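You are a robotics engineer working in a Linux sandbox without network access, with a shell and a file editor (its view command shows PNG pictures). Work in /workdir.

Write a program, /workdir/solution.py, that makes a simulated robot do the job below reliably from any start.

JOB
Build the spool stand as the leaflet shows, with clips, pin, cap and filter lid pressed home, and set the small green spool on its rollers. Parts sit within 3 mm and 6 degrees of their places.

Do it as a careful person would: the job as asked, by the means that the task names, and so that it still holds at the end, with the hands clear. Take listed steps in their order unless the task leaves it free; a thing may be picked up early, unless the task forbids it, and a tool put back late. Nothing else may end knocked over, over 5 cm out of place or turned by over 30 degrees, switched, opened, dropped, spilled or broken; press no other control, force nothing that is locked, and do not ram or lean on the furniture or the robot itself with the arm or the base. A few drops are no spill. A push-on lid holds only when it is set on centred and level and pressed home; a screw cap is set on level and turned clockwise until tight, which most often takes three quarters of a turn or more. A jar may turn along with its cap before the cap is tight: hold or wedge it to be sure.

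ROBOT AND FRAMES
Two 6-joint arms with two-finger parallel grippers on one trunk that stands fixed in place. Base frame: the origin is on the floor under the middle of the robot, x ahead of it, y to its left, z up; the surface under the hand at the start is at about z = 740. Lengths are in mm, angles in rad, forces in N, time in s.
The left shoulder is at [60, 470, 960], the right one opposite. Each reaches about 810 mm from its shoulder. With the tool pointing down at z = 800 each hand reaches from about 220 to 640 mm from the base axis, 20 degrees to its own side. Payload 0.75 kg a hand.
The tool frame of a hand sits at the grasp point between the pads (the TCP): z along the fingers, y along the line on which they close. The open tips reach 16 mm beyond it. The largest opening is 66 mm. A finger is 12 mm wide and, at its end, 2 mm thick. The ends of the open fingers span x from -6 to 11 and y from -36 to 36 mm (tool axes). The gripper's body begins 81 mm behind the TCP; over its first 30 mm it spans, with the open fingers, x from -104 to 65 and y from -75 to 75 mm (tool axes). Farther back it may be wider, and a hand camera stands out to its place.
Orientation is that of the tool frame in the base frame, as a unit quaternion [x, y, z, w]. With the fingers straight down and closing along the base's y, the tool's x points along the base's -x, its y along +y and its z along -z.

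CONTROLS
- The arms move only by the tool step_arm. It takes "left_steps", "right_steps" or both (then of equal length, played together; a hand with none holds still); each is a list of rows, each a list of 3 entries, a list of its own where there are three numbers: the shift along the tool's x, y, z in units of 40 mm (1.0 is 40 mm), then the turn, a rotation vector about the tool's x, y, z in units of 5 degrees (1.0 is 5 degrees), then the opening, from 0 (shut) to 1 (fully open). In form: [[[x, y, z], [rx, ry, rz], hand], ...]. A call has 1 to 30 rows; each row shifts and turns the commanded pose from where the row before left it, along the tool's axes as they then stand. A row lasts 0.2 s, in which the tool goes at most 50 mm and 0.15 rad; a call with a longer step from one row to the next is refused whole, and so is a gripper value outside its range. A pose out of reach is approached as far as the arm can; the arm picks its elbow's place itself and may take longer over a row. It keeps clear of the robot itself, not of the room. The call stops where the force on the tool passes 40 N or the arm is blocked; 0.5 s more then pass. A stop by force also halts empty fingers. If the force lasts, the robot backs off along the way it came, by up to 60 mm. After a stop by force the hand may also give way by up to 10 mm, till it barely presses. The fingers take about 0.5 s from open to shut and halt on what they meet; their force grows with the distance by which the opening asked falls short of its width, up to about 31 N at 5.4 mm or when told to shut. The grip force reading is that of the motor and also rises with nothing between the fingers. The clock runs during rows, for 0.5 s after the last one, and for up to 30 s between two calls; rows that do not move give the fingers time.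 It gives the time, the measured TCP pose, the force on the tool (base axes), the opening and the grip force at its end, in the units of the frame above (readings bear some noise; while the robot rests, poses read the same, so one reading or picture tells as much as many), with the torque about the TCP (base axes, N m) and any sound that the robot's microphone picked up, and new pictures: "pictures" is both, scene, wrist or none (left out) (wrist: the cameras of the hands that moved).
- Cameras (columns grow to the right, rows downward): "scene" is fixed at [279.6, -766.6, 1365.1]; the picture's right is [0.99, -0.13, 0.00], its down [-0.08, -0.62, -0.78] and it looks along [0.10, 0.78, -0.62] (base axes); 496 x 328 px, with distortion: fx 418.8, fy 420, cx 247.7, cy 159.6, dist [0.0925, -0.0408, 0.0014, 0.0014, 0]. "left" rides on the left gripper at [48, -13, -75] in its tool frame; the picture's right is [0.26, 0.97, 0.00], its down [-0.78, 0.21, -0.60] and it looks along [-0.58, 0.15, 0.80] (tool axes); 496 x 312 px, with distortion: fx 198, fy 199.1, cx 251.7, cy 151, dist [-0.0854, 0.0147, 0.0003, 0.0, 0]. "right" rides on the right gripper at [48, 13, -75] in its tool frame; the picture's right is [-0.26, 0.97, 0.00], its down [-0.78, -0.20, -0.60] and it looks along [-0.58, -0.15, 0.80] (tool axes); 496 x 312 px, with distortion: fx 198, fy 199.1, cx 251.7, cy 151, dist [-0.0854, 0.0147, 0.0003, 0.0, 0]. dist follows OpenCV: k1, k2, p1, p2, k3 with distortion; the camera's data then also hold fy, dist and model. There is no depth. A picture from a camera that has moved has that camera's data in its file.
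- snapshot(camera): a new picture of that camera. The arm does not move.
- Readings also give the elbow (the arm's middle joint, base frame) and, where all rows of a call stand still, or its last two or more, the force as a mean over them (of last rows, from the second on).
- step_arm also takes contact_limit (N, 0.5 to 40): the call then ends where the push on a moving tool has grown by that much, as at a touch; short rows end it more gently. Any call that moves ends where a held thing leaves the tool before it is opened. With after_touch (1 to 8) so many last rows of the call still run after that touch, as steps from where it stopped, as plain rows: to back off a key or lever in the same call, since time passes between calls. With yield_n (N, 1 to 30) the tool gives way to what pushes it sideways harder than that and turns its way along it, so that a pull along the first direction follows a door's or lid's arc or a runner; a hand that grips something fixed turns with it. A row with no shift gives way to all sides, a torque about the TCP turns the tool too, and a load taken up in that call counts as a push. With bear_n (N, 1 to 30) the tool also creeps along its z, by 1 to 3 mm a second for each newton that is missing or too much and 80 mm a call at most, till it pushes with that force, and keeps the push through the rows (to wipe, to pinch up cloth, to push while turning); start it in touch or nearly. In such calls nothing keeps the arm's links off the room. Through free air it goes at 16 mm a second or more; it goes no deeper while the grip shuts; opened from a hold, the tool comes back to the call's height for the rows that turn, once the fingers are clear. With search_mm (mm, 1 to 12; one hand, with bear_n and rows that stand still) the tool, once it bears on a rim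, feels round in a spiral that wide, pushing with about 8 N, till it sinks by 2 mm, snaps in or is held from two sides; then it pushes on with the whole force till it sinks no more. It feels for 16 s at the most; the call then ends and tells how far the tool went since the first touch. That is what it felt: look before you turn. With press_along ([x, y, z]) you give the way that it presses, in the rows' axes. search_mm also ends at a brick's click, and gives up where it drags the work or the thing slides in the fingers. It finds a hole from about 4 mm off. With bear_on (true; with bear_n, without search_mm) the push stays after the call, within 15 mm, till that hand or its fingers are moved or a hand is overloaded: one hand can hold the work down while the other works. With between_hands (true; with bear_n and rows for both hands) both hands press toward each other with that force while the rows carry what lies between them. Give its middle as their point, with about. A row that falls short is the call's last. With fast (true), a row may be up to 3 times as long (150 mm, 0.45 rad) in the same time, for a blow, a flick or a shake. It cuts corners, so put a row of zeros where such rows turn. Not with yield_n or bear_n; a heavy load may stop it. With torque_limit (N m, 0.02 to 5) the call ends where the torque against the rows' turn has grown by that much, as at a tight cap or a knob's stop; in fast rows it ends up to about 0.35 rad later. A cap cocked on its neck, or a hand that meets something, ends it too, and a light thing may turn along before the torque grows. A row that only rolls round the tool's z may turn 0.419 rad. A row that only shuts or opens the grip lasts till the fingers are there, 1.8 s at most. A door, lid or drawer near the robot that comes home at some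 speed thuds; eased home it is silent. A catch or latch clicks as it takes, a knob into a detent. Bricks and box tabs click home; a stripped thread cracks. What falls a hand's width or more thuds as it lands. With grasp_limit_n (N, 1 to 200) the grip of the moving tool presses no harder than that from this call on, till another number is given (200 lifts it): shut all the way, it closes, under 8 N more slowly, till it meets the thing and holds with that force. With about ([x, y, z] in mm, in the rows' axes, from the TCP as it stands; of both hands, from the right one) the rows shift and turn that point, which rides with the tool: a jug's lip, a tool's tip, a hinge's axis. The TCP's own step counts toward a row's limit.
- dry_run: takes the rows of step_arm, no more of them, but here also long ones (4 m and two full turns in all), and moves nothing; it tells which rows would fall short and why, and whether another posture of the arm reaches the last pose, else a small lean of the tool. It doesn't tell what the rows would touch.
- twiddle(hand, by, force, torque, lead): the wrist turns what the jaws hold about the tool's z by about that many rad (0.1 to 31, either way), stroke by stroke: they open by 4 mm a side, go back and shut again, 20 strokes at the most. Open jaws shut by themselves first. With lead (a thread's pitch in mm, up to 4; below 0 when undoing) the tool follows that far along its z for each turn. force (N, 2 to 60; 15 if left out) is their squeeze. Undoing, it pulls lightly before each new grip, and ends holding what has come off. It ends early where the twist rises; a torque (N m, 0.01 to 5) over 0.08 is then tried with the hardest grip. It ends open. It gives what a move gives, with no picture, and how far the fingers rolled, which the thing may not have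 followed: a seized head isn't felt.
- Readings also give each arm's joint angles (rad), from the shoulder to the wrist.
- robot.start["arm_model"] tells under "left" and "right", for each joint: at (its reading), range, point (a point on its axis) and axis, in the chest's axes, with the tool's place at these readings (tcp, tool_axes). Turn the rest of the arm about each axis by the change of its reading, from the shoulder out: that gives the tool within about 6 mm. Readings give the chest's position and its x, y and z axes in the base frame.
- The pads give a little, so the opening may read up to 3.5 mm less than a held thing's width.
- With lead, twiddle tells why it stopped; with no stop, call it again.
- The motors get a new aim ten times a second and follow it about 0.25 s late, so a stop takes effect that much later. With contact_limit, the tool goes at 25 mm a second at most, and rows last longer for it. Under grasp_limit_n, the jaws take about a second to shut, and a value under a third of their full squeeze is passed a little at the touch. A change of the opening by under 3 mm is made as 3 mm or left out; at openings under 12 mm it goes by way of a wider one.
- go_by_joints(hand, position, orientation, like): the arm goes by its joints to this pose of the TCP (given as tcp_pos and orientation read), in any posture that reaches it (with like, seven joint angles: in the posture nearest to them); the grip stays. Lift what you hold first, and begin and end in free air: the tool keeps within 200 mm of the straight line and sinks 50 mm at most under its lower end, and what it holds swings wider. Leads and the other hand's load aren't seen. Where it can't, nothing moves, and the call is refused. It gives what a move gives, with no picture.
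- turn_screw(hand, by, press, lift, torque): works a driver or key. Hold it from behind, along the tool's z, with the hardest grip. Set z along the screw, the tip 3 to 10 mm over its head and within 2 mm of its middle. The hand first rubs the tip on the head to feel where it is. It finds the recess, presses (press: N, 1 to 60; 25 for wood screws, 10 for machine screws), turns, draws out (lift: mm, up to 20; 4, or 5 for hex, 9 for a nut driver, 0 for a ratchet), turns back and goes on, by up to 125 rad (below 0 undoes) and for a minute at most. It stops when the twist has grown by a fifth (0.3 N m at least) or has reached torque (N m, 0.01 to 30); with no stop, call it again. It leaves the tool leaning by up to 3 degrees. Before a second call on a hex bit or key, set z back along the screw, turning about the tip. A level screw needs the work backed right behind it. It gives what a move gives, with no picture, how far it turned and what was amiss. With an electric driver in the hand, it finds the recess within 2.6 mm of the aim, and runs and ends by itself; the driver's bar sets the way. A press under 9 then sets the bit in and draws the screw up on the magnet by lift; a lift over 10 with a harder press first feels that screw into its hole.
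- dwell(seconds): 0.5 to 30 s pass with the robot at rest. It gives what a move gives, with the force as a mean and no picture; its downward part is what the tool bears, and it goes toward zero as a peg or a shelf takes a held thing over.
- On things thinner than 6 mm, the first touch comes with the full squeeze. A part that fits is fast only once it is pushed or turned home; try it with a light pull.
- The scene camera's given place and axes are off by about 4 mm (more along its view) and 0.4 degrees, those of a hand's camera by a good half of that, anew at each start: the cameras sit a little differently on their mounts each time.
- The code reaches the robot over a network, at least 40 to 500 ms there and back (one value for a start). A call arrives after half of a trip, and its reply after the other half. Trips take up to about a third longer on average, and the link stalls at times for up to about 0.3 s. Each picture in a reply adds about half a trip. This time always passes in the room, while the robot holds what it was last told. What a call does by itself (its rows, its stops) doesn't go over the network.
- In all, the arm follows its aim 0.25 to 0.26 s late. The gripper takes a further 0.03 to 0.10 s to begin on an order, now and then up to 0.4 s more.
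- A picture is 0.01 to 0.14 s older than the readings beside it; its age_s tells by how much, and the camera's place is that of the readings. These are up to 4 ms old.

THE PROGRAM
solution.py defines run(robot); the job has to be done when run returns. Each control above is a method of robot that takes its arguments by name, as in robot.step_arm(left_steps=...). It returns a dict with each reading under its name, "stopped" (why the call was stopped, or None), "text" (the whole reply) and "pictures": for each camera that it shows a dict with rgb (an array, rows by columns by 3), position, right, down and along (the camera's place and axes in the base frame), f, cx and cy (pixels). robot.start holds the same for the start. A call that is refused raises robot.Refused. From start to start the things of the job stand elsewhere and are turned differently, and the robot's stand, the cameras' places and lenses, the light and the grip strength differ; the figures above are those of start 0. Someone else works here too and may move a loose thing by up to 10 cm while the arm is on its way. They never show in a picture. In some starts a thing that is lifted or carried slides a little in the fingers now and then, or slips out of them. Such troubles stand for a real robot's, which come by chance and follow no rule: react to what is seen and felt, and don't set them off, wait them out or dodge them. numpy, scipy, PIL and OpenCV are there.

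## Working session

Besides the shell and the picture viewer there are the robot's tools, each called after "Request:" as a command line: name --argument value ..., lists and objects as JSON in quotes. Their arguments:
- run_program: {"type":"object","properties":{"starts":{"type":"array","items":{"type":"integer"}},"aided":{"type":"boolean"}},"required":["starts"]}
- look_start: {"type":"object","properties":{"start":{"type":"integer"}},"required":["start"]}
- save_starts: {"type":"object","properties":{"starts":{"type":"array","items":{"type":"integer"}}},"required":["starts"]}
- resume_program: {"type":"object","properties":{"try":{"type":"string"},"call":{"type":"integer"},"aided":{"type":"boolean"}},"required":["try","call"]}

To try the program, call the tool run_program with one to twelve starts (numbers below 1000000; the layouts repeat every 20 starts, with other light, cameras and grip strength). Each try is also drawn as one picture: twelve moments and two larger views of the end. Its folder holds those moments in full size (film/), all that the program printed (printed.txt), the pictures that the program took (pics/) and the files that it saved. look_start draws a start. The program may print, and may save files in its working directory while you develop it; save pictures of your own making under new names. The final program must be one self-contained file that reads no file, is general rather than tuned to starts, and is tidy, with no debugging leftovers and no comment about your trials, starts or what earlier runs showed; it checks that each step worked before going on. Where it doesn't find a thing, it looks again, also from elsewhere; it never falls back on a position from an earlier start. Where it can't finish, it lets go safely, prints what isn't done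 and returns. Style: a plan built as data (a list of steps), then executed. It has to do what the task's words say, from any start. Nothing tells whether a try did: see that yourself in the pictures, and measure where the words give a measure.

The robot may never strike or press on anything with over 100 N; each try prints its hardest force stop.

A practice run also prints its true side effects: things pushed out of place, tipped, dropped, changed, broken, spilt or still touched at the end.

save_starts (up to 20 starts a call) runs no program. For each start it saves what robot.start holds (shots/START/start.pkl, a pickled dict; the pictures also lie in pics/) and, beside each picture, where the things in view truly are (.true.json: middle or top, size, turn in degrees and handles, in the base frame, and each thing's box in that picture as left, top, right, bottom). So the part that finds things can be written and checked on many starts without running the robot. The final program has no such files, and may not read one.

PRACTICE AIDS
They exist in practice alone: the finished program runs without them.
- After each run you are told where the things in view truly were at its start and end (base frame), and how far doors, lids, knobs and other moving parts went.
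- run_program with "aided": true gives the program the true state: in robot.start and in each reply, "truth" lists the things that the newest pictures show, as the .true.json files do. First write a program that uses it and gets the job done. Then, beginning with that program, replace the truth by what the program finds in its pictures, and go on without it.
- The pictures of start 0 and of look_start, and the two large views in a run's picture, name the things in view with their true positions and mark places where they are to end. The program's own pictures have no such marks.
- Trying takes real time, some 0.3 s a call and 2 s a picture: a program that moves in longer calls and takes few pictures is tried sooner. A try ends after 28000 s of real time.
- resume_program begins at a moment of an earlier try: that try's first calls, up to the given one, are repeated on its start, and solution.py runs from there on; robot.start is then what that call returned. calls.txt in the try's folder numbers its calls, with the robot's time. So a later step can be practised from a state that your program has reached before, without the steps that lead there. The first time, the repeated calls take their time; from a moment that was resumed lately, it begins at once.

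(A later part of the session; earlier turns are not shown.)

Request:
run_program --starts '[600,601,602,603,604,605,606,607,608,609,610,611]'

```text
start 600: the program ran to its end; ended at 601 s after 312 calls; force stops 0; side effects: none; picture: runs/082_start600/film.png
truly, at the start (base frame, mm): spool stand base middle [432.0, 56.0, 750.0], turned 91.0 degrees; side cheek middle [369.0, 394.0, 770.0], turned -84.0 degrees; spool roller middle [399.0, 308.0, 758.0], turned -84.0 degrees; side cheek middle [429.0, 400.0, 770.0], turned -84.0 degrees; spool roller middle [405.0, 253.0, 758.0], turned -84.0 degrees; filter pot middle [434.0, -185.0, 761.0], turned -75.0 degrees; filter wad middle [452.0, -253.0, 759.0], turned -75.0 degrees; guide pulley middle [524.0, -234.0, 751.0], turned -75.0 degrees; small green spool middle [519.0, 357.0, 814.0], turned -84.0 degrees; axle clip middle [360.0, -199.0, 756.0], turned -75.0 degrees; axle clip middle [374.0, -252.0, 756.0], turned -75.0 degrees; axle clip middle [388.0, -305.0, 756.0], turned -75.0 degrees; axle clip middle [402.0, -358.0, 756.0], turned -75.0 degrees; filter lid middle [471.0, -325.0, 752.0], turned -75.0 degrees; pulley pin middle [507.0, -166.0, 764.0], turned -75.0 degrees; pin cap middle [543.0, -306.0, 751.0], turned -75.0 degrees
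truly, at the end (base frame, mm): spool stand base middle [414.0, -23.0, 750.0], turned -26.0 degrees; side cheek middle [356.0, -33.0, 772.0], turned -26.0 degrees; spool roller middle [406.0, -20.0, 780.0], turned 154.0 degrees; filter pot middle [460.0, -47.0, 763.0], turned -62.0 degrees; guide pulley middle [504.0, -68.0, 767.0], turned -103.0 degrees; small green spool middle [372.0, -2.0, 851.0], turned -26.0 degrees; axle clip middle [390.0, -50.0, 798.0], turned 153.0 degrees; axle clip middle [322.0, -16.0, 798.0], turned 152.0 degrees; filter lid middle [460.0, -47.0, 782.0], turned -43.0 degrees; pin cap middle [504.0, -68.0, 783.0], turned -81.0 degrees; spool stand parts tray middle [460.0, 351.0, 746.0], turned -84.0 degrees; spool stand fittings tray middle [458.0, -263.0, 748.0], turned -75.0 degrees
The spool stand is built and the spool is on its rollers.

start 601: the program ran to its end; ended at 655 s after 365 calls; force stops 0; side effects: none; picture: runs/082_start601/film.png
truly, at the start (base frame, mm): spool stand base middle [476.0, 100.0, 750.0], turned -74.0 degrees; side cheek middle [331.0, 474.0, 770.0], turned -85.0 degrees; spool roller middle [359.0, 387.0, 758.0], turned -85.0 degrees; side cheek middle [391.0, 479.0, 770.0], turned -85.0 degrees; spool roller middle [364.0, 333.0, 758.0], turned -85.0 degrees; filter pot middle [389.0, -148.0, 761.0], turned -75.0 degrees; filter wad middle [407.0, -215.0, 759.0], turned -75.0 degrees; guide pulley middle [480.0, -195.0, 751.0], turned -75.0 degrees; small green spool middle [480.0, 434.0, 814.0], turned -85.0 degrees; axle clip middle [315.0, -163.0, 756.0], turned -75.0 degrees; axle clip middle [330.0, -216.0, 756.0], turned -75.0 degrees; axle clip middle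 [344.0, -269.0, 756.0], turned -75.0 degrees; axle clip middle [359.0, -322.0, 756.0], turned -75.0 degrees; filter lid middle [427.0, -287.0, 752.0], turned -75.0 degrees; pulley pin middle [461.0, -128.0, 764.0], turned -75.0 degrees; pin cap middle [500.0, -267.0, 751.0], turned -75.0 degrees
truly, at the end (base frame, mm): spool stand base middle [378.0, 18.0, 750.0], turned -24.0 degrees; side cheek middle [321.0, 6.0, 772.0], turned -24.0 degrees; spool roller middle [300.0, 53.0, 780.0], turned -24.0 degrees; side cheek middle [348.0, 68.0, 772.0], turned 156.0 degrees; spool roller middle [370.0, 22.0, 780.0], turned 156.0 degrees; filter pot middle [426.0, -2.0, 763.0], turned -63.0 degrees; guide pulley middle [471.0, -22.0, 767.0], turned 83.0 degrees; small green spool middle [336.0, 40.0, 851.0], turned -23.0 degrees; axle clip middle [356.0, -9.0, 798.0], turned 156.0 degrees; axle clip middle [286.0, 21.0, 798.0], turned 156.0 degrees; axle clip middle [314.0, 84.0, 798.0], turned -24.0 degrees; axle clip middle [383.0, 53.0, 798.0], turned -24.0 degrees; filter lid middle [426.0, -2.0, 782.0], turned -41.0 degrees; pin cap middle [470.0, -22.0, 783.0], turned -51.0 degrees; spool stand parts tray middle [421.0, 427.0, 746.0], turned -85.0 degrees; spool stand fittings tray middle [413.0, -226.0, 748.0], turned -74.0 degrees
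The spool stand is built and the spool is on its rollers.

start 602: the program ran to its end; ended at 755 s after 364 calls; force stops 0; side effects: none; picture: runs/082_start602/film.png
truly, at the start (base frame, mm): spool stand base middle [427.0, 53.0, 750.0], turned 108.0 degrees; side cheek middle [290.0, 416.0, 770.0], turned -85.0 degrees; spool roller middle [317.0, 329.0, 758.0], turned -85.0 degrees; side cheek middle [350.0, 421.0, 770.0], turned -85.0 degrees; spool roller middle [322.0, 274.0, 758.0], turned -85.0 degrees; filter pot middle [350.0, -186.0, 761.0], turned -94.0 degrees; filter wad middle [345.0, -256.0, 759.0], turned -94.0 degrees; guide pulley middle [420.0, -261.0, 751.0], turned -94.0 degrees; small green spool middle [439.0, 375.0, 814.0], turned -85.0 degrees; axle clip middle [275.0, -177.0, 756.0], turned -94.0 degrees; axle clip middle [272.0, -231.0, 756.0], turned -94.0 degrees; axle clip middle [268.0, -286.0, 756.0], turned -94.0 degrees; axle clip middle [265.0, -341.0, 756.0], turned -94.0 degrees; filter lid middle [341.0, -331.0, 752.0], turned -94.0 degrees; pulley pin middle [425.0, -191.0, 764.0], turned -94.0 degrees; pin cap middle [415.0, -336.0, 751.0], turned -94.0 degrees
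truly, at the end (base frame, mm): spool stand base middle [329.0, -4.0, 750.0], turned -15.0 degrees; side cheek middle [274.0, -25.0, 772.0], turned -15.0 degrees; filter pot middle [378.0, -18.0, 763.0], turned -91.0 degrees; guide pulley middle [426.0, -30.0, 767.0], turned -91.0 degrees; small green spool middle [283.0, 9.0, 851.0], turned -15.0 degrees; axle clip middle [311.0, -35.0, 798.0], turned 165.0 degrees; axle clip middle [237.0, -16.0, 798.0], turned 166.0 degrees; filter lid middle [378.0, -18.0, 782.0], turned -79.0 degrees; pin cap middle [426.0, -30.0, 783.0], turned -68.0 degrees; spool stand parts tray middle [379.0, 369.0, 746.0], turned -85.0 degrees; spool stand fittings tray middle [348.0, -269.0, 748.0], turned -94.0 degrees
spool on the rollers, attempt 1: the part sits off its middle
The spool stand is built and the spool is on its rollers.

start 603: the program ran to its end; ended at 623 s after 303 calls; force stops 0; side effects: none; picture: runs/082_start603/film.png
truly, at the start (base frame, mm): spool stand base middle [486.0, 37.0, 750.0], turned 67.0 degrees; side cheek middle [345.0, 430.0, 770.0], turned -87.0 degrees; spool roller middle [369.0, 342.0, 758.0], turned -87.0 degrees; side cheek middle [405.0, 433.0, 770.0], turned -87.0 degrees; spool roller middle [372.0, 287.0, 758.0], turned -87.0 degrees; filter pot middle [432.0, -186.0, 761.0], turned -80.0 degrees; filter wad middle [443.0, -255.0, 759.0], turned -80.0 degrees; guide pulley middle [517.0, -242.0, 751.0], turned -80.0 degrees; small green spool middle [493.0, 383.0, 814.0], turned -87.0 degrees; axle clip middle [357.0, -193.0, 756.0], turned -80.0 degrees; axle clip middle [366.0, -247.0, 756.0], turned -80.0 degrees; axle clip middle [375.0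, -302.0, 756.0], turned -80.0 degrees; axle clip middle [384.0, -356.0, 756.0], turned -80.0 degrees; filter lid middle [456.0, -329.0, 752.0], turned -80.0 degrees; pin cap middle [530.0, -316.0, 751.0], turned -80.0 degrees; spool stand fittings tray middle [450.0, -264.0, 748.0], turned -80.0 degrees
truly, at the end (base frame, mm): spool stand base middle [422.0, -25.0, 750.0], turned -23.0 degrees; side cheek middle [366.0, -39.0, 772.0], turned -23.0 degrees; side cheek middle [391.0, 24.0, 772.0], turned 158.0 degrees; spool roller middle [414.0, -23.0, 780.0], turned 158.0 degrees; filter pot middle [469.0, -45.0, 763.0], turned -83.0 degrees; guide pulley middle [515.0, -64.0, 767.0], turned 59.0 degrees; small green spool middle [378.0, -7.0, 851.0], turned -22.0 degrees; axle clip middle [356.0, 39.0, 798.0], turned -23.0 degrees; axle clip middle [401.0, -53.0, 798.0], turned 157.0 degrees; axle clip middle [330.0, -24.0, 798.0], turned 157.0 degrees; axle clip middle [427.0, 10.0, 798.0], turned -22.0 degrees; filter lid middle [469.0, -45.0, 782.0], turned -66.0 degrees; pin cap middle [515.0, -64.0, 783.0], turned -63.0 degrees; spool stand parts tray middle [433.0, 380.0, 746.0], turned -88.0 degrees; spool stand fittings tray middle [449.0, -264.0, 748.0], turned -81.0 degrees
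The spool stand is built and the spool is on its rollers.

start 604: the program ran to its end; ended at 715 s after 362 calls; force stops 0; side effects: none; picture: runs/082_start604/film.png
truly, at the start (base frame, mm): spool stand base middle [482.0, -9.0, 750.0], turned 106.0 degrees; side cheek middle [381.0, 361.0, 770.0], turned -93.0 degrees; spool roller middle [396.0, 271.0, 758.0], turned -93.0 degrees; side cheek middle [441.0, 358.0, 770.0], turned -93.0 degrees; spool roller middle [393.0, 216.0, 758.0], turned -93.0 degrees; filter pot middle [456.0, -255.0, 761.0], turned -98.0 degrees; filter wad middle [446.0, -325.0, 759.0], turned -98.0 degrees; guide pulley middle [520.0, -335.0, 751.0], turned -98.0 degrees; small green spool middle [523.0, 299.0, 814.0], turned -93.0 degrees; axle clip middle [383.0, -239.0, 756.0], turned -98.0 degrees; axle clip middle [375.0, -294.0, 756.0], turned -98.0 degrees; axle clip middle [367.0, -348.0, 756.0], turned -98.0 degrees; axle clip middle [359.0, -403.0, 756.0], turned -98.0 degrees; filter lid middle [435.0, -399.0, 752.0], turned -98.0 degrees; pulley pin middle [530.0, -266.0, 764.0], turned -98.0 degrees; pin cap middle [509.0, -410.0, 751.0], turned -98.0 degrees
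truly, at the end (base frame, mm): spool stand base middle [363.0, -47.0, 750.0], turned -100.0 degrees; side cheek middle [404.0, -5.0, 772.0], turned -99.0 degrees; side cheek middle [337.0, 6.0, 772.0], turned 80.0 degrees; spool roller middle [365.0, -38.0, 780.0], turned -100.0 degrees; filter pot middle [354.0, -98.0, 763.0], turned -62.0 degrees; guide pulley middle [347.0, -146.0, 767.0], turned -76.0 degrees; small green spool middle [371.0, 0.0, 851.0], turned -100.0 degrees; axle clip middle [344.0, 44.0, 798.0], turned -100.0 degrees; axle clip middle [398.0, -43.0, 798.0], turned -100.0 degrees; axle clip middle [331.0, -31.0, 798.0], turned -100.0 degrees; filter lid middle [354.0, -98.0, 782.0], turned -47.0 degrees; pin cap middle [346.0, -146.0, 783.0], turned -56.0 degrees; spool stand fittings tray middle [445.0, -336.0, 748.0], turned -98.0 degrees; spool stand parts tray middle [463.0, 303.0, 746.0], turned -94.0 degrees
The spool stand is built and the spool is on its rollers.

start 605: the program ran to its end; ended at 623 s after 298 calls; force stops 0; side effects: none; picture: runs/082_start605/film.png
truly, at the start (base frame, mm): spool stand base middle [409.0, 137.0, 750.0], turned -95.0 degrees; side cheek middle [311.0, 520.0, 770.0], turned -86.0 degrees; spool roller middle [337.0, 432.0, 758.0], turned -86.0 degrees; side cheek middle [371.0, 524.0, 770.0], turned -86.0 degrees; spool roller middle [341.0, 378.0, 758.0], turned -86.0 degrees; filter pot middle [420.0, -88.0, 761.0], turned -87.0 degrees; filter wad middle [424.0, -158.0, 759.0], turned -87.0 degrees; guide pulley middle [498.0, -154.0, 751.0], turned -87.0 degrees; small green spool middle [460.0, 476.0, 814.0], turned -86.0 degrees; axle clip middle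 [345.0, -87.0, 756.0], turned -87.0 degrees; axle clip middle [348.0, -142.0, 756.0], turned -87.0 degrees; axle clip middle [350.0, -197.0, 756.0], turned -87.0 degrees; axle clip middle [353.0, -252.0, 756.0], turned -87.0 degrees; filter lid middle [427.0, -233.0, 752.0], turned -87.0 degrees; pulley pin middle [495.0, -84.0, 764.0], turned -87.0 degrees; pin cap middle [502.0, -229.0, 751.0], turned -87.0 degrees
truly, at the end (base frame, mm): spool stand base middle [368.0, 24.0, 750.0], turned -8.0 degrees; side cheek middle [316.0, -3.0, 772.0], turned 172.0 degrees; spool roller middle [283.0, 37.0, 780.0], turned -8.0 degrees; filter pot middle [418.0, 16.0, 763.0], turned -81.0 degrees; guide pulley middle [467.0, 10.0, 767.0], turned -102.0 degrees; small green spool middle [322.0, 33.0, 851.0], turned -8.0 degrees; axle clip middle [354.0, -8.0, 798.0], turned 171.0 degrees; axle clip middle [279.0, 3.0, 798.0], turned 171.0 degrees; filter lid middle [418.0, 16.0, 782.0], turned -70.0 degrees; pin cap middle [467.0, 9.0, 783.0], turned -60.0 degrees; spool stand parts tray middle [400.0, 471.0, 746.0], turned -86.0 degrees; spool stand fittings tray middle [424.0, -170.0, 748.0], turned -88.0 degrees
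The spool stand is built and the spool is on its rollers.

start 606: the program ran to its end; ended at 622 s after 300 calls; force stops 0; side effects: none; picture: runs/082_start606/film.png
truly, at the start (base frame, mm): spool stand base middle [450.0, 57.0, 750.0], turned 21.0 degrees; side cheek middle [402.0, 399.0, 770.0], turned -88.0 degrees; spool roller middle [425.0, 311.0, 758.0], turned -88.0 degrees; side cheek middle [461.0, 401.0, 770.0], turned -88.0 degrees; spool roller middle [427.0, 256.0, 758.0], turned -88.0 degrees; filter pot middle [485.0, -136.0, 761.0], turned -96.0 degrees; filter wad middle [478.0, -206.0, 759.0], turned -96.0 degrees; guide pulley middle [553.0, -214.0, 751.0], turned -96.0 degrees; small green spool middle [548.0, 351.0, 814.0], turned -88.0 degrees; axle clip middle [411.0, -123.0, 756.0], turned -96.0 degrees; axle clip middle [406.0, -178.0, 756.0], turned -96.0 degrees; axle clip middle [400.0, -233.0, 756.0], turned -96.0 degrees; axle clip middle [394.0, -288.0, 756.0], turned -96.0 degrees; filter lid middle [470.0, -280.0, 752.0], turned -96.0 degrees; pin cap middle [545.0, -288.0, 751.0], turned -96.0 degrees; spool stand fittings tray middle [482.0, -216.0, 748.0], turned -96.0 degrees
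truly, at the end (base frame, mm): spool stand base middle [421.0, 1.0, 750.0], turned -24.0 degrees; side cheek middle [364.0, -12.0, 772.0], turned -24.0 degrees; spool roller middle [413.0, 5.0, 780.0], turned 156.0 degrees; filter pot middle [468.0, -20.0, 763.0], turned -92.0 degrees; guide pulley middle [513.0, -40.0, 767.0], turned -97.0 degrees; small green spool middle [378.0, 20.0, 851.0], turned -24.0 degrees; axle clip middle [399.0, -27.0, 798.0], turned 157.0 degrees; axle clip middle [329.0, 4.0, 798.0], turned 156.0 degrees; filter lid middle [468.0, -20.0, 782.0], turned -72.0 degrees; pin cap middle [513.0, -40.0, 783.0], turned -79.0 degrees; spool stand parts tray middle [488.0, 347.0, 746.0], turned -88.0 degrees; spool stand fittings tray middle [482.0, -218.0, 748.0], turned -96.0 degrees
wad in the pot, attempt 1: the part is not as it was
wad in the pot, attempt 2: the part is not as it was
The spool stand is built and the spool is on its rollers.

start 607: the program ran to its end; ended at 622 s after 334 calls; force stops 0; side effects: none; picture: runs/082_start607/film.png
truly, at the start (base frame, mm): spool stand base middle [428.0, -7.0, 750.0], turned 112.0 degrees; side cheek middle [311.0, 330.0, 770.0], turned -78.0 degrees; spool roller middle [349.0, 247.0, 758.0], turned -78.0 degrees; side cheek middle [369.0, 342.0, 770.0], turned -78.0 degrees; spool roller middle [361.0, 193.0, 758.0], turned -78.0 degrees; filter pot middle [410.0, -217.0, 761.0], turned -83.0 degrees; filter wad middle [419.0, -287.0, 759.0], turned -83.0 degrees; guide pulley middle [494.0, -277.0, 751.0], turned -83.0 degrees; small green spool middle [464.0, 308.0, 814.0], turned -78.0 degrees; axle clip middle [335.0, -222.0, 756.0], turned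 -83.0 degrees; axle clip middle [342.0, -277.0, 756.0], turned -83.0 degrees; axle clip middle [350.0, -331.0, 756.0], turned -83.0 degrees; axle clip middle [357.0, -386.0, 756.0], turned -83.0 degrees; filter lid middle [429.0, -361.0, 752.0], turned -83.0 degrees; pulley pin middle [485.0, -208.0, 764.0], turned -83.0 degrees; pin cap middle [504.0, -351.0, 751.0], turned -83.0 degrees
truly, at the end (base frame, mm): spool stand base middle [386.0, -27.0, 750.0], turned -10.0 degrees; side cheek middle [333.0, -52.0, 772.0], turned 170.0 degrees; spool roller middle [377.0, -25.0, 780.0], turned 170.0 degrees; filter pot middle [437.0, -36.0, 763.0], turned -52.0 degrees; guide pulley middle [485.0, -44.0, 767.0], turned 88.0 degrees; small green spool middle [339.0, -18.0, 851.0], turned -10.0 degrees; axle clip middle [371.0, -59.0, 798.0], turned 170.0 degrees; axle clip middle [296.0, -45.0, 798.0], turned 169.0 degrees; filter lid middle [437.0, -36.0, 782.0], turned -53.0 degrees; pin cap middle [485.0, -44.0, 783.0], turned -56.0 degrees; spool stand fittings tray middle [426.0, -297.0, 748.0], turned -82.0 degrees; spool stand parts tray middle [405.0, 295.0, 746.0], turned -78.0 degrees
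filter pot in its hole, attempt 1: the part is not as it was
The spool stand is built and the spool is on its rollers.

start 608: the program ran to its end; ended at 633 s after 320 calls; force stops 0; side effects: none; picture: runs/082_start608/film.png
truly, at the start (base frame, mm): spool stand base middle [447.0, 13.0, 750.0], turned 153.0 degrees; side cheek middle [361.0, 335.0, 770.0], turned -80.0 degrees; spool roller middle [396.0, 251.0, 758.0], turned -80.0 degrees; side cheek middle [420.0, 346.0, 770.0], turned -80.0 degrees; spool roller middle [406.0, 197.0, 758.0], turned -80.0 degrees; filter pot middle [433.0, -193.0, 761.0], turned -82.0 degrees; filter wad middle [442.0, -263.0, 759.0], turned -82.0 degrees; guide pulley middle [517.0, -253.0, 751.0], turned -82.0 degrees; small green spool middle [513.0, 309.0, 814.0], turned -80.0 degrees; axle clip middle [358.0, -198.0, 756.0], turned -82.0 degrees; axle clip middle [365.0, -253.0, 756.0], turned -82.0 degrees; axle clip middle [373.0, -307.0, 756.0], turned -82.0 degrees; axle clip middle [380.0, -362.0, 756.0], turned -82.0 degrees; filter lid middle [452.0, -337.0, 752.0], turned -82.0 degrees; pulley pin middle [507.0, -183.0, 764.0], turned -82.0 degrees; pin cap middle [527.0, -327.0, 751.0], turned -82.0 degrees
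truly, at the end (base frame, mm): spool stand base middle [434.0, -29.0, 750.0], turned -31.0 degrees; side cheek middle [375.0, -34.0, 772.0], turned -31.0 degrees; spool roller middle [426.0, -23.0, 780.0], turned 149.0 degrees; filter pot middle [478.0, -56.0, 763.0], turned -76.0 degrees; guide pulley middle [520.0, -80.0, 767.0], turned -93.0 degrees; small green spool middle [393.0, -4.0, 851.0], turned -31.0 degrees; axle clip middle [408.0, -53.0, 798.0], turned 149.0 degrees; axle clip middle [343.0, -14.0, 798.0], turned 149.0 degrees; filter lid middle [478.0, -56.0, 782.0], turned -44.0 degrees; pin cap middle [520.0, -81.0, 783.0], turned -54.0 degrees; spool stand fittings tray middle [449.0, -272.0, 748.0], turned -82.0 degrees; spool stand parts tray middle [454.0, 297.0, 746.0], turned -80.0 degrees
The spool stand is built and the spool is on its rollers.

start 609: the program ran to its end; ended at 651 s after 289 calls; force stops 0; side effects: none; picture: runs/082_start609/film.png
truly, at the start (base frame, mm): spool stand base middle [422.0, 25.0, 750.0], turned 23.0 degrees; side cheek middle [312.0, 371.0, 770.0], turned -88.0 degrees; spool roller middle [334.0, 282.0, 758.0], turned -88.0 degrees; side cheek middle [372.0, 372.0, 770.0], turned -88.0 degrees; spool roller middle [336.0, 227.0, 758.0], turned -88.0 degrees; filter pot middle [395.0, -167.0, 761.0], turned -92.0 degrees; filter wad middle [393.0, -237.0, 759.0], turned -92.0 degrees; guide pulley middle [468.0, -239.0, 751.0], turned -92.0 degrees; small green spool middle [458.0, 321.0, 814.0], turned -88.0 degrees; axle clip middle [320.0, -159.0, 756.0], turned -92.0 degrees; axle clip middle [318.0, -214.0, 756.0], turned -92.0 degrees; axle clip middle [317.0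, -269.0, 756.0], turned -92.0 degrees; axle clip middle [315.0, -324.0, 756.0], turned -92.0 degrees; filter lid middle [390.0, -312.0, 752.0], turned -92.0 degrees; pulley pin middle [470.0, -169.0, 764.0], turned -92.0 degrees; pin cap middle [465.0, -314.0, 751.0], turned -92.0 degrees
truly, at the end (base frame, mm): spool stand base middle [367.0, -33.0, 750.0], turned -24.0 degrees; side cheek middle [310.0, -44.0, 772.0], turned -24.0 degrees; spool roller middle [288.0, 2.0, 780.0], turned -24.0 degrees; side cheek middle [337.0, 18.0, 772.0], turned 156.0 degrees; spool roller middle [358.0, -29.0, 780.0], turned 156.0 degrees; filter pot middle [414.0, -53.0, 763.0], turned -73.0 degrees; guide pulley middle [459.0, -73.0, 767.0], turned -88.0 degrees; small green spool middle [324.0, -12.0, 851.0], turned -24.0 degrees; axle clip middle [372.0, 3.0, 798.0], turned 156.0 degrees; axle clip middle [302.0, 33.0, 798.0], turned 156.0 degrees; axle clip middle [345.0, -60.0, 798.0], turned 155.0 degrees; axle clip middle [275.0, -29.0, 798.0], turned 156.0 degrees; filter lid middle [414.0, -53.0, 782.0], turned -51.0 degrees; pin cap middle [459.0, -73.0, 783.0], turned -76.0 degrees; spool stand parts tray middle [399.0, 318.0, 746.0], turned -88.0 degrees; spool stand fittings tray middle [395.0, -251.0, 748.0], turned -92.0 degrees
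clip over an axle, attempt 1: the part is not as it was
The spool stand is built and the spool is on its rollers.

start 610: the program ran to its end; ended at 631 s after 289 calls; force stops 0; side effects: none; picture: runs/082_start610/film.png
truly, at the start (base frame, mm): spool stand base middle [416.0, 19.0, 750.0], turned 26.0 degrees; side cheek middle [348.0, 370.0, 770.0], turned -95.0 degrees; spool roller middle [359.0, 280.0, 758.0], turned -95.0 degrees; side cheek middle [407.0, 364.0, 770.0], turned -95.0 degrees; spool roller middle [354.0, 225.0, 758.0], turned -95.0 degrees; filter pot middle [394.0, -228.0, 761.0], turned -77.0 degrees; filter wad middle [410.0, -296.0, 759.0], turned -77.0 degrees; guide pulley middle [483.0, -279.0, 751.0], turned -77.0 degrees; small green spool middle [487.0, 303.0, 814.0], turned -95.0 degrees; axle clip middle [320.0, -240.0, 756.0], turned -77.0 degrees; axle clip middle [333.0, -294.0, 756.0], turned -77.0 degrees; axle clip middle [345.0, -347.0, 756.0], turned -77.0 degrees; axle clip middle [358.0, -401.0, 756.0], turned -77.0 degrees; filter lid middle [428.0, -369.0, 752.0], turned -77.0 degrees; pulley pin middle [467.0, -211.0, 764.0], turned -77.0 degrees; pin cap middle [501.0, -352.0, 751.0], turned -77.0 degrees
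truly, at the end (base frame, mm): spool stand base middle [359.0, -38.0, 750.0], turned -27.0 degrees; side cheek middle [301.0, -47.0, 772.0], turned -27.0 degrees; spool roller middle [350.0, -34.0, 780.0], turned 153.0 degrees; filter pot middle [405.0, -61.0, 763.0], turned -58.0 degrees; guide pulley middle [449.0, -82.0, 767.0], turned -86.0 degrees; small green spool middle [316.0, -16.0, 851.0], turned -27.0 degrees; axle clip middle [335.0, -64.0, 798.0], turned 152.0 degrees; axle clip middle [267.0, -29.0, 798.0], turned 154.0 degrees; filter lid middle [405.0, -61.0, 782.0], turned -30.0 degrees; pin cap middle [449.0, -83.0, 783.0], turned -43.0 degrees; spool stand fittings tray middle [416.0, -306.0, 748.0], turned -77.0 degrees; spool stand parts tray middle [428.0, 310.0, 746.0], turned -96.0 degrees
The spool stand is built and the spool is on its rollers.

start 611: the program ran to its end; ended at 752 s after 338 calls; force stops 0; side effects: none; picture: runs/082_start611/film.png
truly, at the start (base frame, mm): spool stand base middle [473.0, 44.0, 750.0], turned -91.0 degrees; side cheek middle [366.0, 410.0, 770.0], turned -95.0 degrees; spool roller middle [379.0, 319.0, 758.0], turned -95.0 degrees; side cheek middle [426.0, 405.0, 770.0], turned -95.0 degrees; spool roller middle [374.0, 265.0, 758.0], turned -95.0 degrees; filter pot middle [446.0, -149.0, 761.0], turned -87.0 degrees; filter wad middle [450.0, -219.0, 759.0], turned -87.0 degrees; guide pulley middle [525.0, -215.0, 751.0], turned -87.0 degrees; small green spool middle [506.0, 345.0, 814.0], turned -95.0 degrees; axle clip middle [371.0, -148.0, 756.0], turned -87.0 degrees; axle clip middle [374.0, -203.0, 756.0], turned -87.0 degrees; axle clip middle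 [377.0, -258.0, 756.0], turned -87.0 degrees; axle clip middle [379.0, -313.0, 756.0], turned -87.0 degrees; filter lid middle [454.0, -294.0, 752.0], turned -87.0 degrees; pulley pin middle [521.0, -146.0, 764.0], turned -87.0 degrees; pin cap middle [529.0, -290.0, 751.0], turned -87.0 degrees
truly, at the end (base frame, mm): spool stand base middle [437.0, 21.0, 750.0], turned -32.0 degrees; side cheek middle [379.0, 18.0, 772.0], turned -32.0 degrees; filter pot middle [481.0, -5.0, 763.0], turned -65.0 degrees; guide pulley middle [523.0, -31.0, 767.0], turned -37.0 degrees; small green spool middle [397.0, 47.0, 851.0], turned -32.0 degrees; axle clip middle [411.0, -2.0, 798.0], turned -33.0 degrees; axle clip middle [347.0, 38.0, 798.0], turned 148.0 degrees; filter lid middle [480.0, -5.0, 783.0], turned -57.0 degrees; pin cap middle [522.0, -32.0, 783.0], turned -60.0 degrees; spool stand parts tray middle [446.0, 349.0, 746.0], turned -95.0 degrees; spool stand fittings tray middle [450.0, -229.0, 748.0], turned -87.0 degrees
The spool stand is built and the spool is on its rollers.
```

```bash
cd /workdir && cat tmp/measure.py && python3 tmp/measure.py <<'EOF'
600 414 -23 -26;ch 356 -33 772 -26;ro 406 -20 780 154;cl 390 -50 798 153;cl 322 -16 798 152;po 460 -47 763;li 460 -47 782;pu 504 -68 767;ca 504 -68 783;sp 372 -2 851 -26
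601 378 18 -24;ch 321 6 772 -24;ch 348 68 772 156;ro 300 53 780 -24;ro 370 22 780 156;cl 356 -9 798 156;cl 286 21 798 156;cl 314 84 798 -24;cl 383 53 798 -24;po 426 -2 763;li 426 -2 782;pu 471 -22 767;ca 470 -22 783;sp 336 40 851 -23
602 329 -4 -15;ch 274 -25 772 -15;cl 311 -35 798 165;cl 237 -16 798 166;po 378 -18 763;li 378 -18 782;pu 426 -30 767;ca 426 -30 783;sp 283 9 851 -15
603 422 -25 -23;ch 366 -39 772 -23;ch 391 24 772 158;ro 414 -23 780 158;cl 356 39 798 -23;cl 401 -53 798 157;cl 330 -24 798 157;cl 427 10 798 -22;po 469 -45 763;li 469 -45 782;pu 515 -64 767;ca 515 -64 783;sp 378 -7 851 -22
604 363 -47 -100;ch 404 -5 772 -99;ch 337 6 772 80;ro 365 -38 780 -100;cl 344 44 798 -100;cl 398 -43 798 -100;cl 331 -31 798 -100;po 354 -98 763;li 354 -98 782;pu 347 -146 767;ca 346 -146 783;sp 371 0 851 -100
605 368 24 -8;ch 316 -3 772 172;ro 283 37 780 -8;cl 354 -8 798 171;cl 279 3 798 171;po 418 16 763;li 418 16 782;pu 467 10 767;ca 467 9 783;sp 322 33 851 -8
606 421 1 -24;ch 364 -12 772 -24;ro 413 5 780 156;cl 399 -27 798 157;cl 329 4 798 156;po 468 -20 763;li 468 -20 782;pu 513 -40 767;ca 513 -40 783;sp 378 20 851 -24
607 386 -27 -10;ch 333 -52 772 170;ro 377 -25 780 170;cl 371 -59 798 170;cl 296 -45 798 169;po 437 -36 763;li 437 -36 782;pu 485 -44 767;ca 485 -44 783;sp 339 -18 851 -10
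608 434 -29 -31;ch 375 -34 772 -31;ro 426 -23 780 149;cl 408 -53 798 149;cl 343 -14 798 149;po 478 -56 763;li 478 -56 782;pu 520 -80 767;ca 520 -81 783;sp 393 -4 851 -31
609 367 -33 -24;ch 310 -44 772 -24;ch 337 18 772 156;ro 288 2 780 -24;ro 358 -29 780 156;cl 372 3 798 156;cl 302 33 798 156;cl 345 -60 798 155;cl 275 -29 798 156;po 414 -53 763;li 414 -53 782;pu 459 -73 767;ca 459 -73 783;sp 324 -12 851 -24
610 359 -38 -27;ch 301 -47 772 -27;ro 350 -34 780 153;cl 335 -64 798 152;cl 267 -29 798 154;po 405 -61 763;li 405 -61 782;pu 449 -82 767;ca 449 -83 783;sp 316 -16 851 -27
611 437 21 -32;ch 379 18 772 -32;cl 411 -2 798 -33;cl 347 38 798 148;po 481 -5 763;li 480 -5 783;pu 523 -31 767;ca 522 -32 783;sp 397 47 851 -32
EOF
```

```text
import sys,numpy as np
P={'ch':([(-47.5,y) for y in(34,-34)],772),'ro':([(-47.5+x,0) for x in(38,-38)],780.5),'cl':([(-47.5+x,y) for x in(38,-38) for y in(34,-34)],798),
'po':([(51.5,0)],763),'li':([(51.5,0)],782),'pu':([(100.5,0)],767),'ca':([(100.5,0)],783.3),'sp':([(-47.5,0)],851.5)}
for l in sys.stdin:
    if not l.strip(): continue
    n,*items=[x.split() for x in l.split(';')]
    bx,by,ba=map(float,n[1:]);a=np.radians(ba);out=[]
    for k,*v in items:
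        v=list(map(float,v));d=np.array(v[:2])-(bx,by);p=np.array([d[0]*np.cos(a)+d[1]*np.sin(a),-d[0]*np.sin(a)+d[1]*np.cos(a)])
        e=min(np.linalg.norm(np.r_[p-q,v[2]-P[k][1]]) for q in P[k][0]);t=abs((v[3]-ba+90)%180-90) if len(v)>3 else 0
        out.append((e,t,k))
    w=max(out);print(n[0],len(out),'in view; worst %.1f mm (%s), worst turn %.0f deg;'%(w[0],w[2],max(o[1] for o in out)),'spool %.1f'%[o[0] for o in out if o[2]=='sp'][0])
600 9 in view; worst 1.5 mm (po), worst turn 2 deg; spool 0.9
601 13 in view; worst 3.1 mm (sp), worst turn 1 deg; spool 3.1
602 8 in view; worst 1.4 mm (cl), worst turn 1 deg; spool 0.9
603 12 in view; worst 1.9 mm (ro), worst turn 1 deg; spool 0.8
604 11 in view; worst 1.5 mm (pu), worst turn 1 deg; spool 0.6
605 9 in view; worst 2.7 mm (sp), worst turn 1 deg; spool 2.7
606 9 in view; worst 1.3 mm (ch), worst turn 1 deg; spool 0.7
607 9 in view; worst 0.9 mm (sp), worst turn 1 deg; spool 0.9
608 9 in view; worst 1.2 mm (ro), worst turn 0 deg; spool 0.8
609 13 in view; worst 1.8 mm (sp), worst turn 1 deg; spool 1.8
610 9 in view; worst 1.7 mm (pu), worst turn 1 deg; spool 0.9
611 8 in view; worst 1.8 mm (li), worst turn 1 deg; spool 1.0
```

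View /workdir/runs/082_start611/film.png

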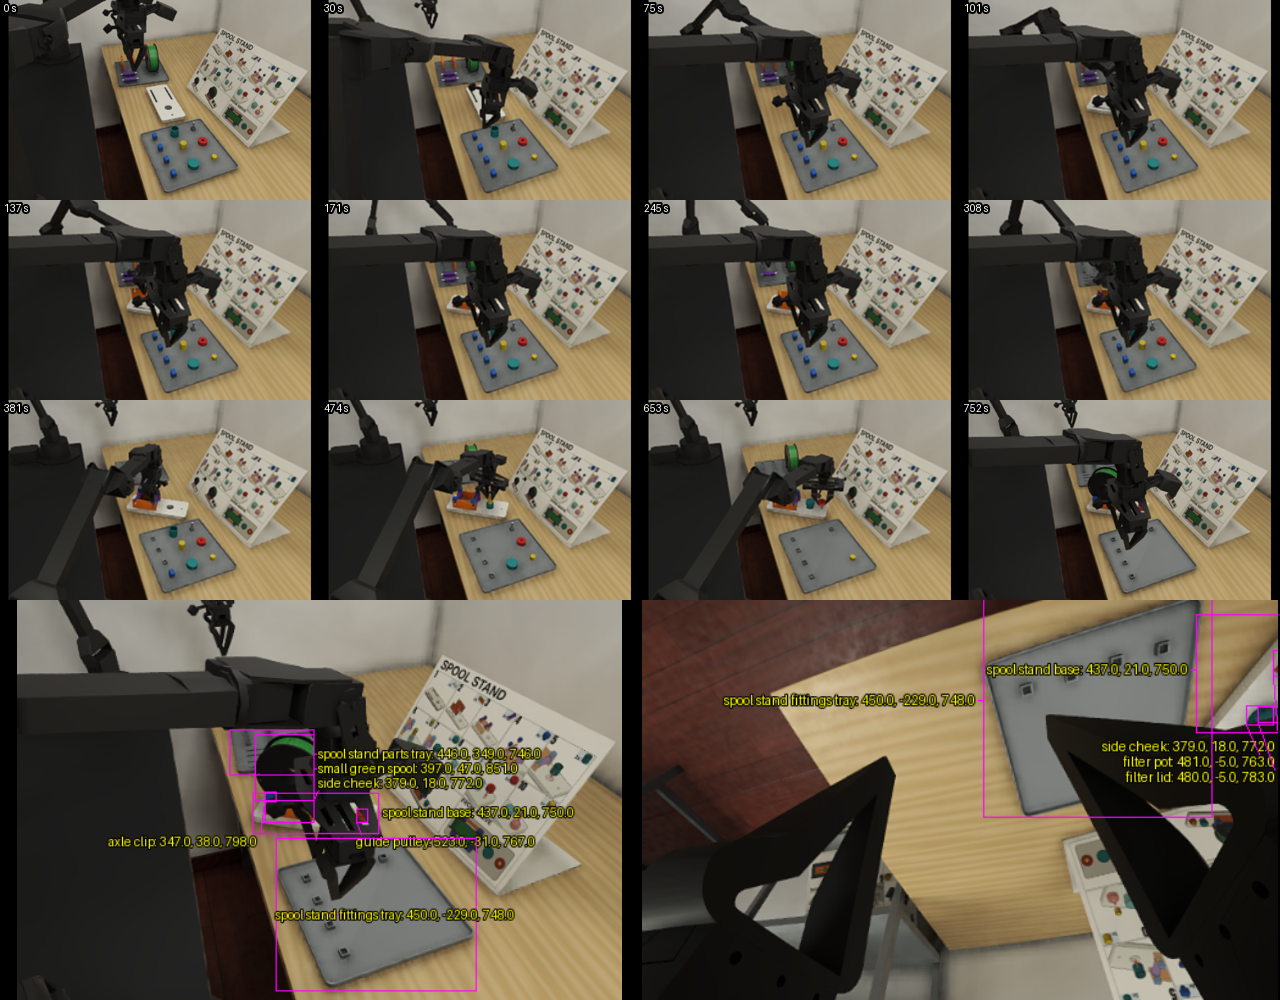

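```bash
cd /workdir && cat tmp/sp.py; cat tmp/margins.py | head -50; cat tmp/mont.py; ls runs/082_start601/pics | tail -12; tail -22 runs/082_start601/calls.txt | cut -c1-200; cat tmp/replay.py
```

```text
import sys,glob,pickle,re,numpy as np
out=[]
for tag in sys.argv[1:]:
  for d in sorted(glob.glob(f'runs/{tag}_start*')):
    try: R=pickle.load(open(d+'/replies.pkl','rb'))
    except Exception as e: continue
    last={}
    for it in R[1:]:
        r=it[3]
        if r.get('pictures') and r.get('truth'):
            t=r['truth']; t=t if isinstance(t,list) else t.get('things',t)
            names=[x['name'] for x in t]
            if 'small green spool' in names and 'spool stand base' in names:
                last=(it[0],t,r)
    if not last: continue
    c,t,r=last
    b=[x for x in t if x['name']=='spool stand base'][0]; s=[x for x in t if x['name']=='small green spool'][0]
    key='yaw'
    a=np.radians(b[key]); dd=np.array(s['centre'])-b['centre']
    p=np.array([dd[0]*np.cos(a)+dd[1]*np.sin(a),-dd[0]*np.sin(a)+dd[1]*np.cos(a)])
    side=list(r['pictures'])[0]; cam=np.array(r['pictures'][side]['position'])-b['centre']
    cp=np.array([cam[0]*np.cos(a)+cam[1]*np.sin(a)+47.5,-cam[0]*np.sin(a)+cam[1]*np.cos(a),cam[2]])
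    L=[l for l in open(d+'/printed.txt') if ' left ' in l][-1].strip()
    print(d[5:],c,'x %.1f y %.1f z %.1f yaw %.1f'%(p[0]+47.5,p[1],dd[2],(s[key]-b[key]+90)%180-90),side,cp.round(0),L)
    out.append(p[1])
print(np.mean(out),np.std(out),len(out))
import glob,re,sys,numpy as np,collections
np.set_printoptions(suppress=True,precision=1,linewidth=170)
S=collections.defaultdict(lambda:collections.defaultdict(list))
for d in sorted(sum([glob.glob(f'runs/{p}*/printed.txt') for p in sys.argv[1].split(',')],[])):
    cur=None;last=None
    for l in open(d):
        w=l.split()
        if len(w)<2: continue
        if w[1]=='==': cur=w[2];last=None
        if cur and '[' in l and w[1] in('try','load','left','around','shut','press','search'):
            v=[float(x) for x in re.findall(r'-?[\d.]+',l.split('[')[1])]
            if w[1]=='try': last=v
            if w[1]=='shut': S[cur]['shut z'].append(v[2]);S[cur]['shut xy'].append(np.hypot(*v[:2]));S[cur]['opening'].append(float(w[2]))
            if w[1]=='load': S[cur]['load z'].append(v[2]);S[cur]['load x'].append(v[0]);S[cur]['swing'].append(v[4])
            if w[1]=='left' and last: S[cur]['release z'].append(last[2])
for k,s in S.items():
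    print(k,' | '.join('%s %s'%(n,np.percentile(v,[0,5,50,95,100])) for n,v in s.items() if n in('load z','load x','release z','opening')))
import sys, glob, cv2, numpy as np
run, a, b = sys.argv[1], int(sys.argv[2]), int(sys.argv[3])
cols = int(sys.argv[4]) if len(sys.argv) > 4 else 4
sc = float(sys.argv[5]) if len(sys.argv) > 5 else 1
fs = [f for f in sorted(glob.glob(f'runs/{run}/pics/*.png')) if a <= int(f.split('/')[-1].split('_')[0]) <= b]
ims = []
for f in fs:
    im = cv2.imread(f)[::-1, ::-1][40:300, 70:430].copy()
    im = cv2.resize(im, None, fx=sc, fy=sc, interpolation=cv2.INTER_CUBIC)
    cv2.putText(im, f.split('/')[-1][:-4], (4, 16), 0, 0.55, (0, 255, 255), 2)
    ims.append(im)
while len(ims) % cols: ims.append(ims[0] * 0)
cv2.imwrite('tmp/mont.png', np.vstack([np.hstack(ims[i:i + cols]) for i in range(0, len(ims), cols)]))
print(len(fs))
391_left.json
391_left.png
392_left.json
392_left.png
394_left.json
394_left.png
396_left.json
396_left.png
397_left.json
397_left.png
409_left.json
409_left.png
344 616.3 s step_arm
345 620.3 s step_arm
346 624.0 s step_arm
347 625.7 s step_arm
348 626.9 s step_arm
349 628.1 s step_arm
350 629.5 s step_arm
351 633.2 s step_arm
352 638.1 s step_arm
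353 639.4 s step_arm
354 640.4 s step_arm
355 641.5 s step_arm
356 642.5 s step_arm
357 643.5 s step_arm
358 644.5 s step_arm
359 645.5 s step_arm
360 646.6 s step_arm
361 647.6 s step_arm
362 648.8 s step_arm
363 650.2 s step_arm
364 653.8 s step_arm
365 655.2 s step_arm
"""replay.py RUNGLOB kind 'shape-expr' ... : errors of the held part over its seat, with other shapes"""
import sys,glob,pickle,re,os,io,contextlib
os.environ['OMP_NUM_THREADS']=os.environ['OPENBLAS_NUM_THREADS']='1'
src=''.join(open(f).read() for f in sorted(glob.glob('/workdir/src/[a-y]*.py'))+['/workdir/dev/harness.py','/workdir/src/z_main.py'])
exec(src)
cv2.setNumThreads(1)
shot=lambda *a,**k:None
SEAT={'clip':([(-47.5+x,y) for x in(38,-38) for y in(34,-34)],798.3,'clip'),'pot':([(51.5,0)],763,'filter pot'),'lid':([(51.5,0)],782,'lid'),'pin':([(100.5,0)],766,'pulley pin'),
      'pulley':([(100.5,0)],767,'guide pulley'),'cap':([(100.5,0)],783.3,'cap'),'wad':([(51.5,0)],771,'wad'),'cheek':([(-47.5,34),(-47.5,-34)],772,'cheek'),'roller':([(-85.5,0),(-9.5,0)],780.4,'roller')}
class Done(Exception): pass
class Fake:
    class Refused(Exception): pass
    def __init__(s,R,calls): s.R,s.calls=R,calls
    def step_arm(s,pictures=None,**k):
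        if not pictures:
            if not s.R[s.calls+1].get('pictures'): s.calls+=1
            return {**s.R[s.calls],'pictures':{}}
        s.calls+=1
        while not s.R[s.calls].get('pictures'):
            s.hand.take(s.R[s.calls]); s.calls+=1
        return s.R[s.calls]
    go_by_joints=step_arm
ORIG=dict(SHAPES)
def job(a):
    d,ck,kind,variants=a
    R={c:r for c,_,_,r in pickle.load(open(d+'replies.pkl','rb'))[1:]}
    out=[]
    for v in variants:
        SHAPES.update(ORIG)
        robot=Fake(R,ck);shop=load(d+'ck%03d.pkl'%ck,robot);TAPS[:]=[robot]
        done=[b.value for b in shop.seats]
        undone=[s for s in PLAN if not any(b.kind==s.part.kind and np.linalg.norm(b.value[:2,3]-s.place[:2])<5 for b in shop.seats)]
        steps=due(shop,undone)
        if steps[0].part.kind!=kind: return None
        f=Fitting(shop,steps[0],1)
        try:
            with contextlib.redirect_stdout(io.StringIO()):
                f.choose(shop.loose(*f.part.kinds)[:len(steps)]);robot.hand=f.hand
                if v: exec(v,globals())
                f.approach();f.pick();f.bring();f.aim();w=shop.sight.worth;sl=gap(inverse(f.hold),f.body.value)/DEG;f.hand.go(f.entry(f.step.mouth+7),speed=60,look=True);f.sight_seat()
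        except Exception as e:
            out.append([np.nan]*6);continue
        g=gap(f.place(),f.body.pose)[:3]
        r=R[robot.calls];T=r.get('truth') or []
        b=[t for t in T if 'stand base' in t['name']]
        places,z,name=SEAT[kind]
        c=[t for t in T if name in t['name'] and t['centre'][2]>z+5]
        if not b or not c: return None
        b=b[0];a=np.radians(b['yaw']);Rm=np.array([[np.cos(a),-np.sin(a)],[np.sin(a),np.cos(a)]])
        c=np.array(max(c,key=lambda t:t['centre'][2])['centre'])
        t=min((c-np.r_[Rm@p+b['centre'][:2],z] for p in places),key=lambda v:np.linalg.norm(v[:2]))
        ray=c-f.hand.camera.position;h=unit(ray[:2]);e=t-g
        out.append([e[:2]@h,e[1]*h[0]-e[0]*h[1],e[2],sl[3],sl[4],10*w])
    return d.split('/')[-2],ck,np.array(out)
if __name__=='__main__':
    from multiprocessing import Pool
    kind,variants=sys.argv[2],['']+sys.argv[3:]
    jobs=[]
    for d in sorted(d for p in sys.argv[1].split(',') for d in glob.glob(f'/workdir/runs/{p}*/')):
        for l in open(d+'printed.txt'):
            w=l.split()
            if len(w)>3 and w[1]=='==' and kind in w[2:4] and os.path.exists(d+'ck%03d.pkl'%int(w[0])): jobs.append((d,int(w[0]),kind,variants))
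    jobs=jobs[::int(os.environ.get('S',1))]
    res=[r for r in Pool(os.cpu_count()).map(job,jobs,1) if r and np.abs(r[2][0][:3]).max()<12]
    if os.environ.get('V'):
        for n,ck,o in res: print(n,ck,*o)
    A=np.array([r[2] for r in res])
    for i,v in enumerate(variants): print(len(A),int(np.isnan(A[:,i,0]).sum()),'mean',np.nanmean(A[:,i],0),'sd',np.nanstd(A[:,i],0),'max',np.nanmax(np.abs(A[:,i]),0),v[-80:])
```

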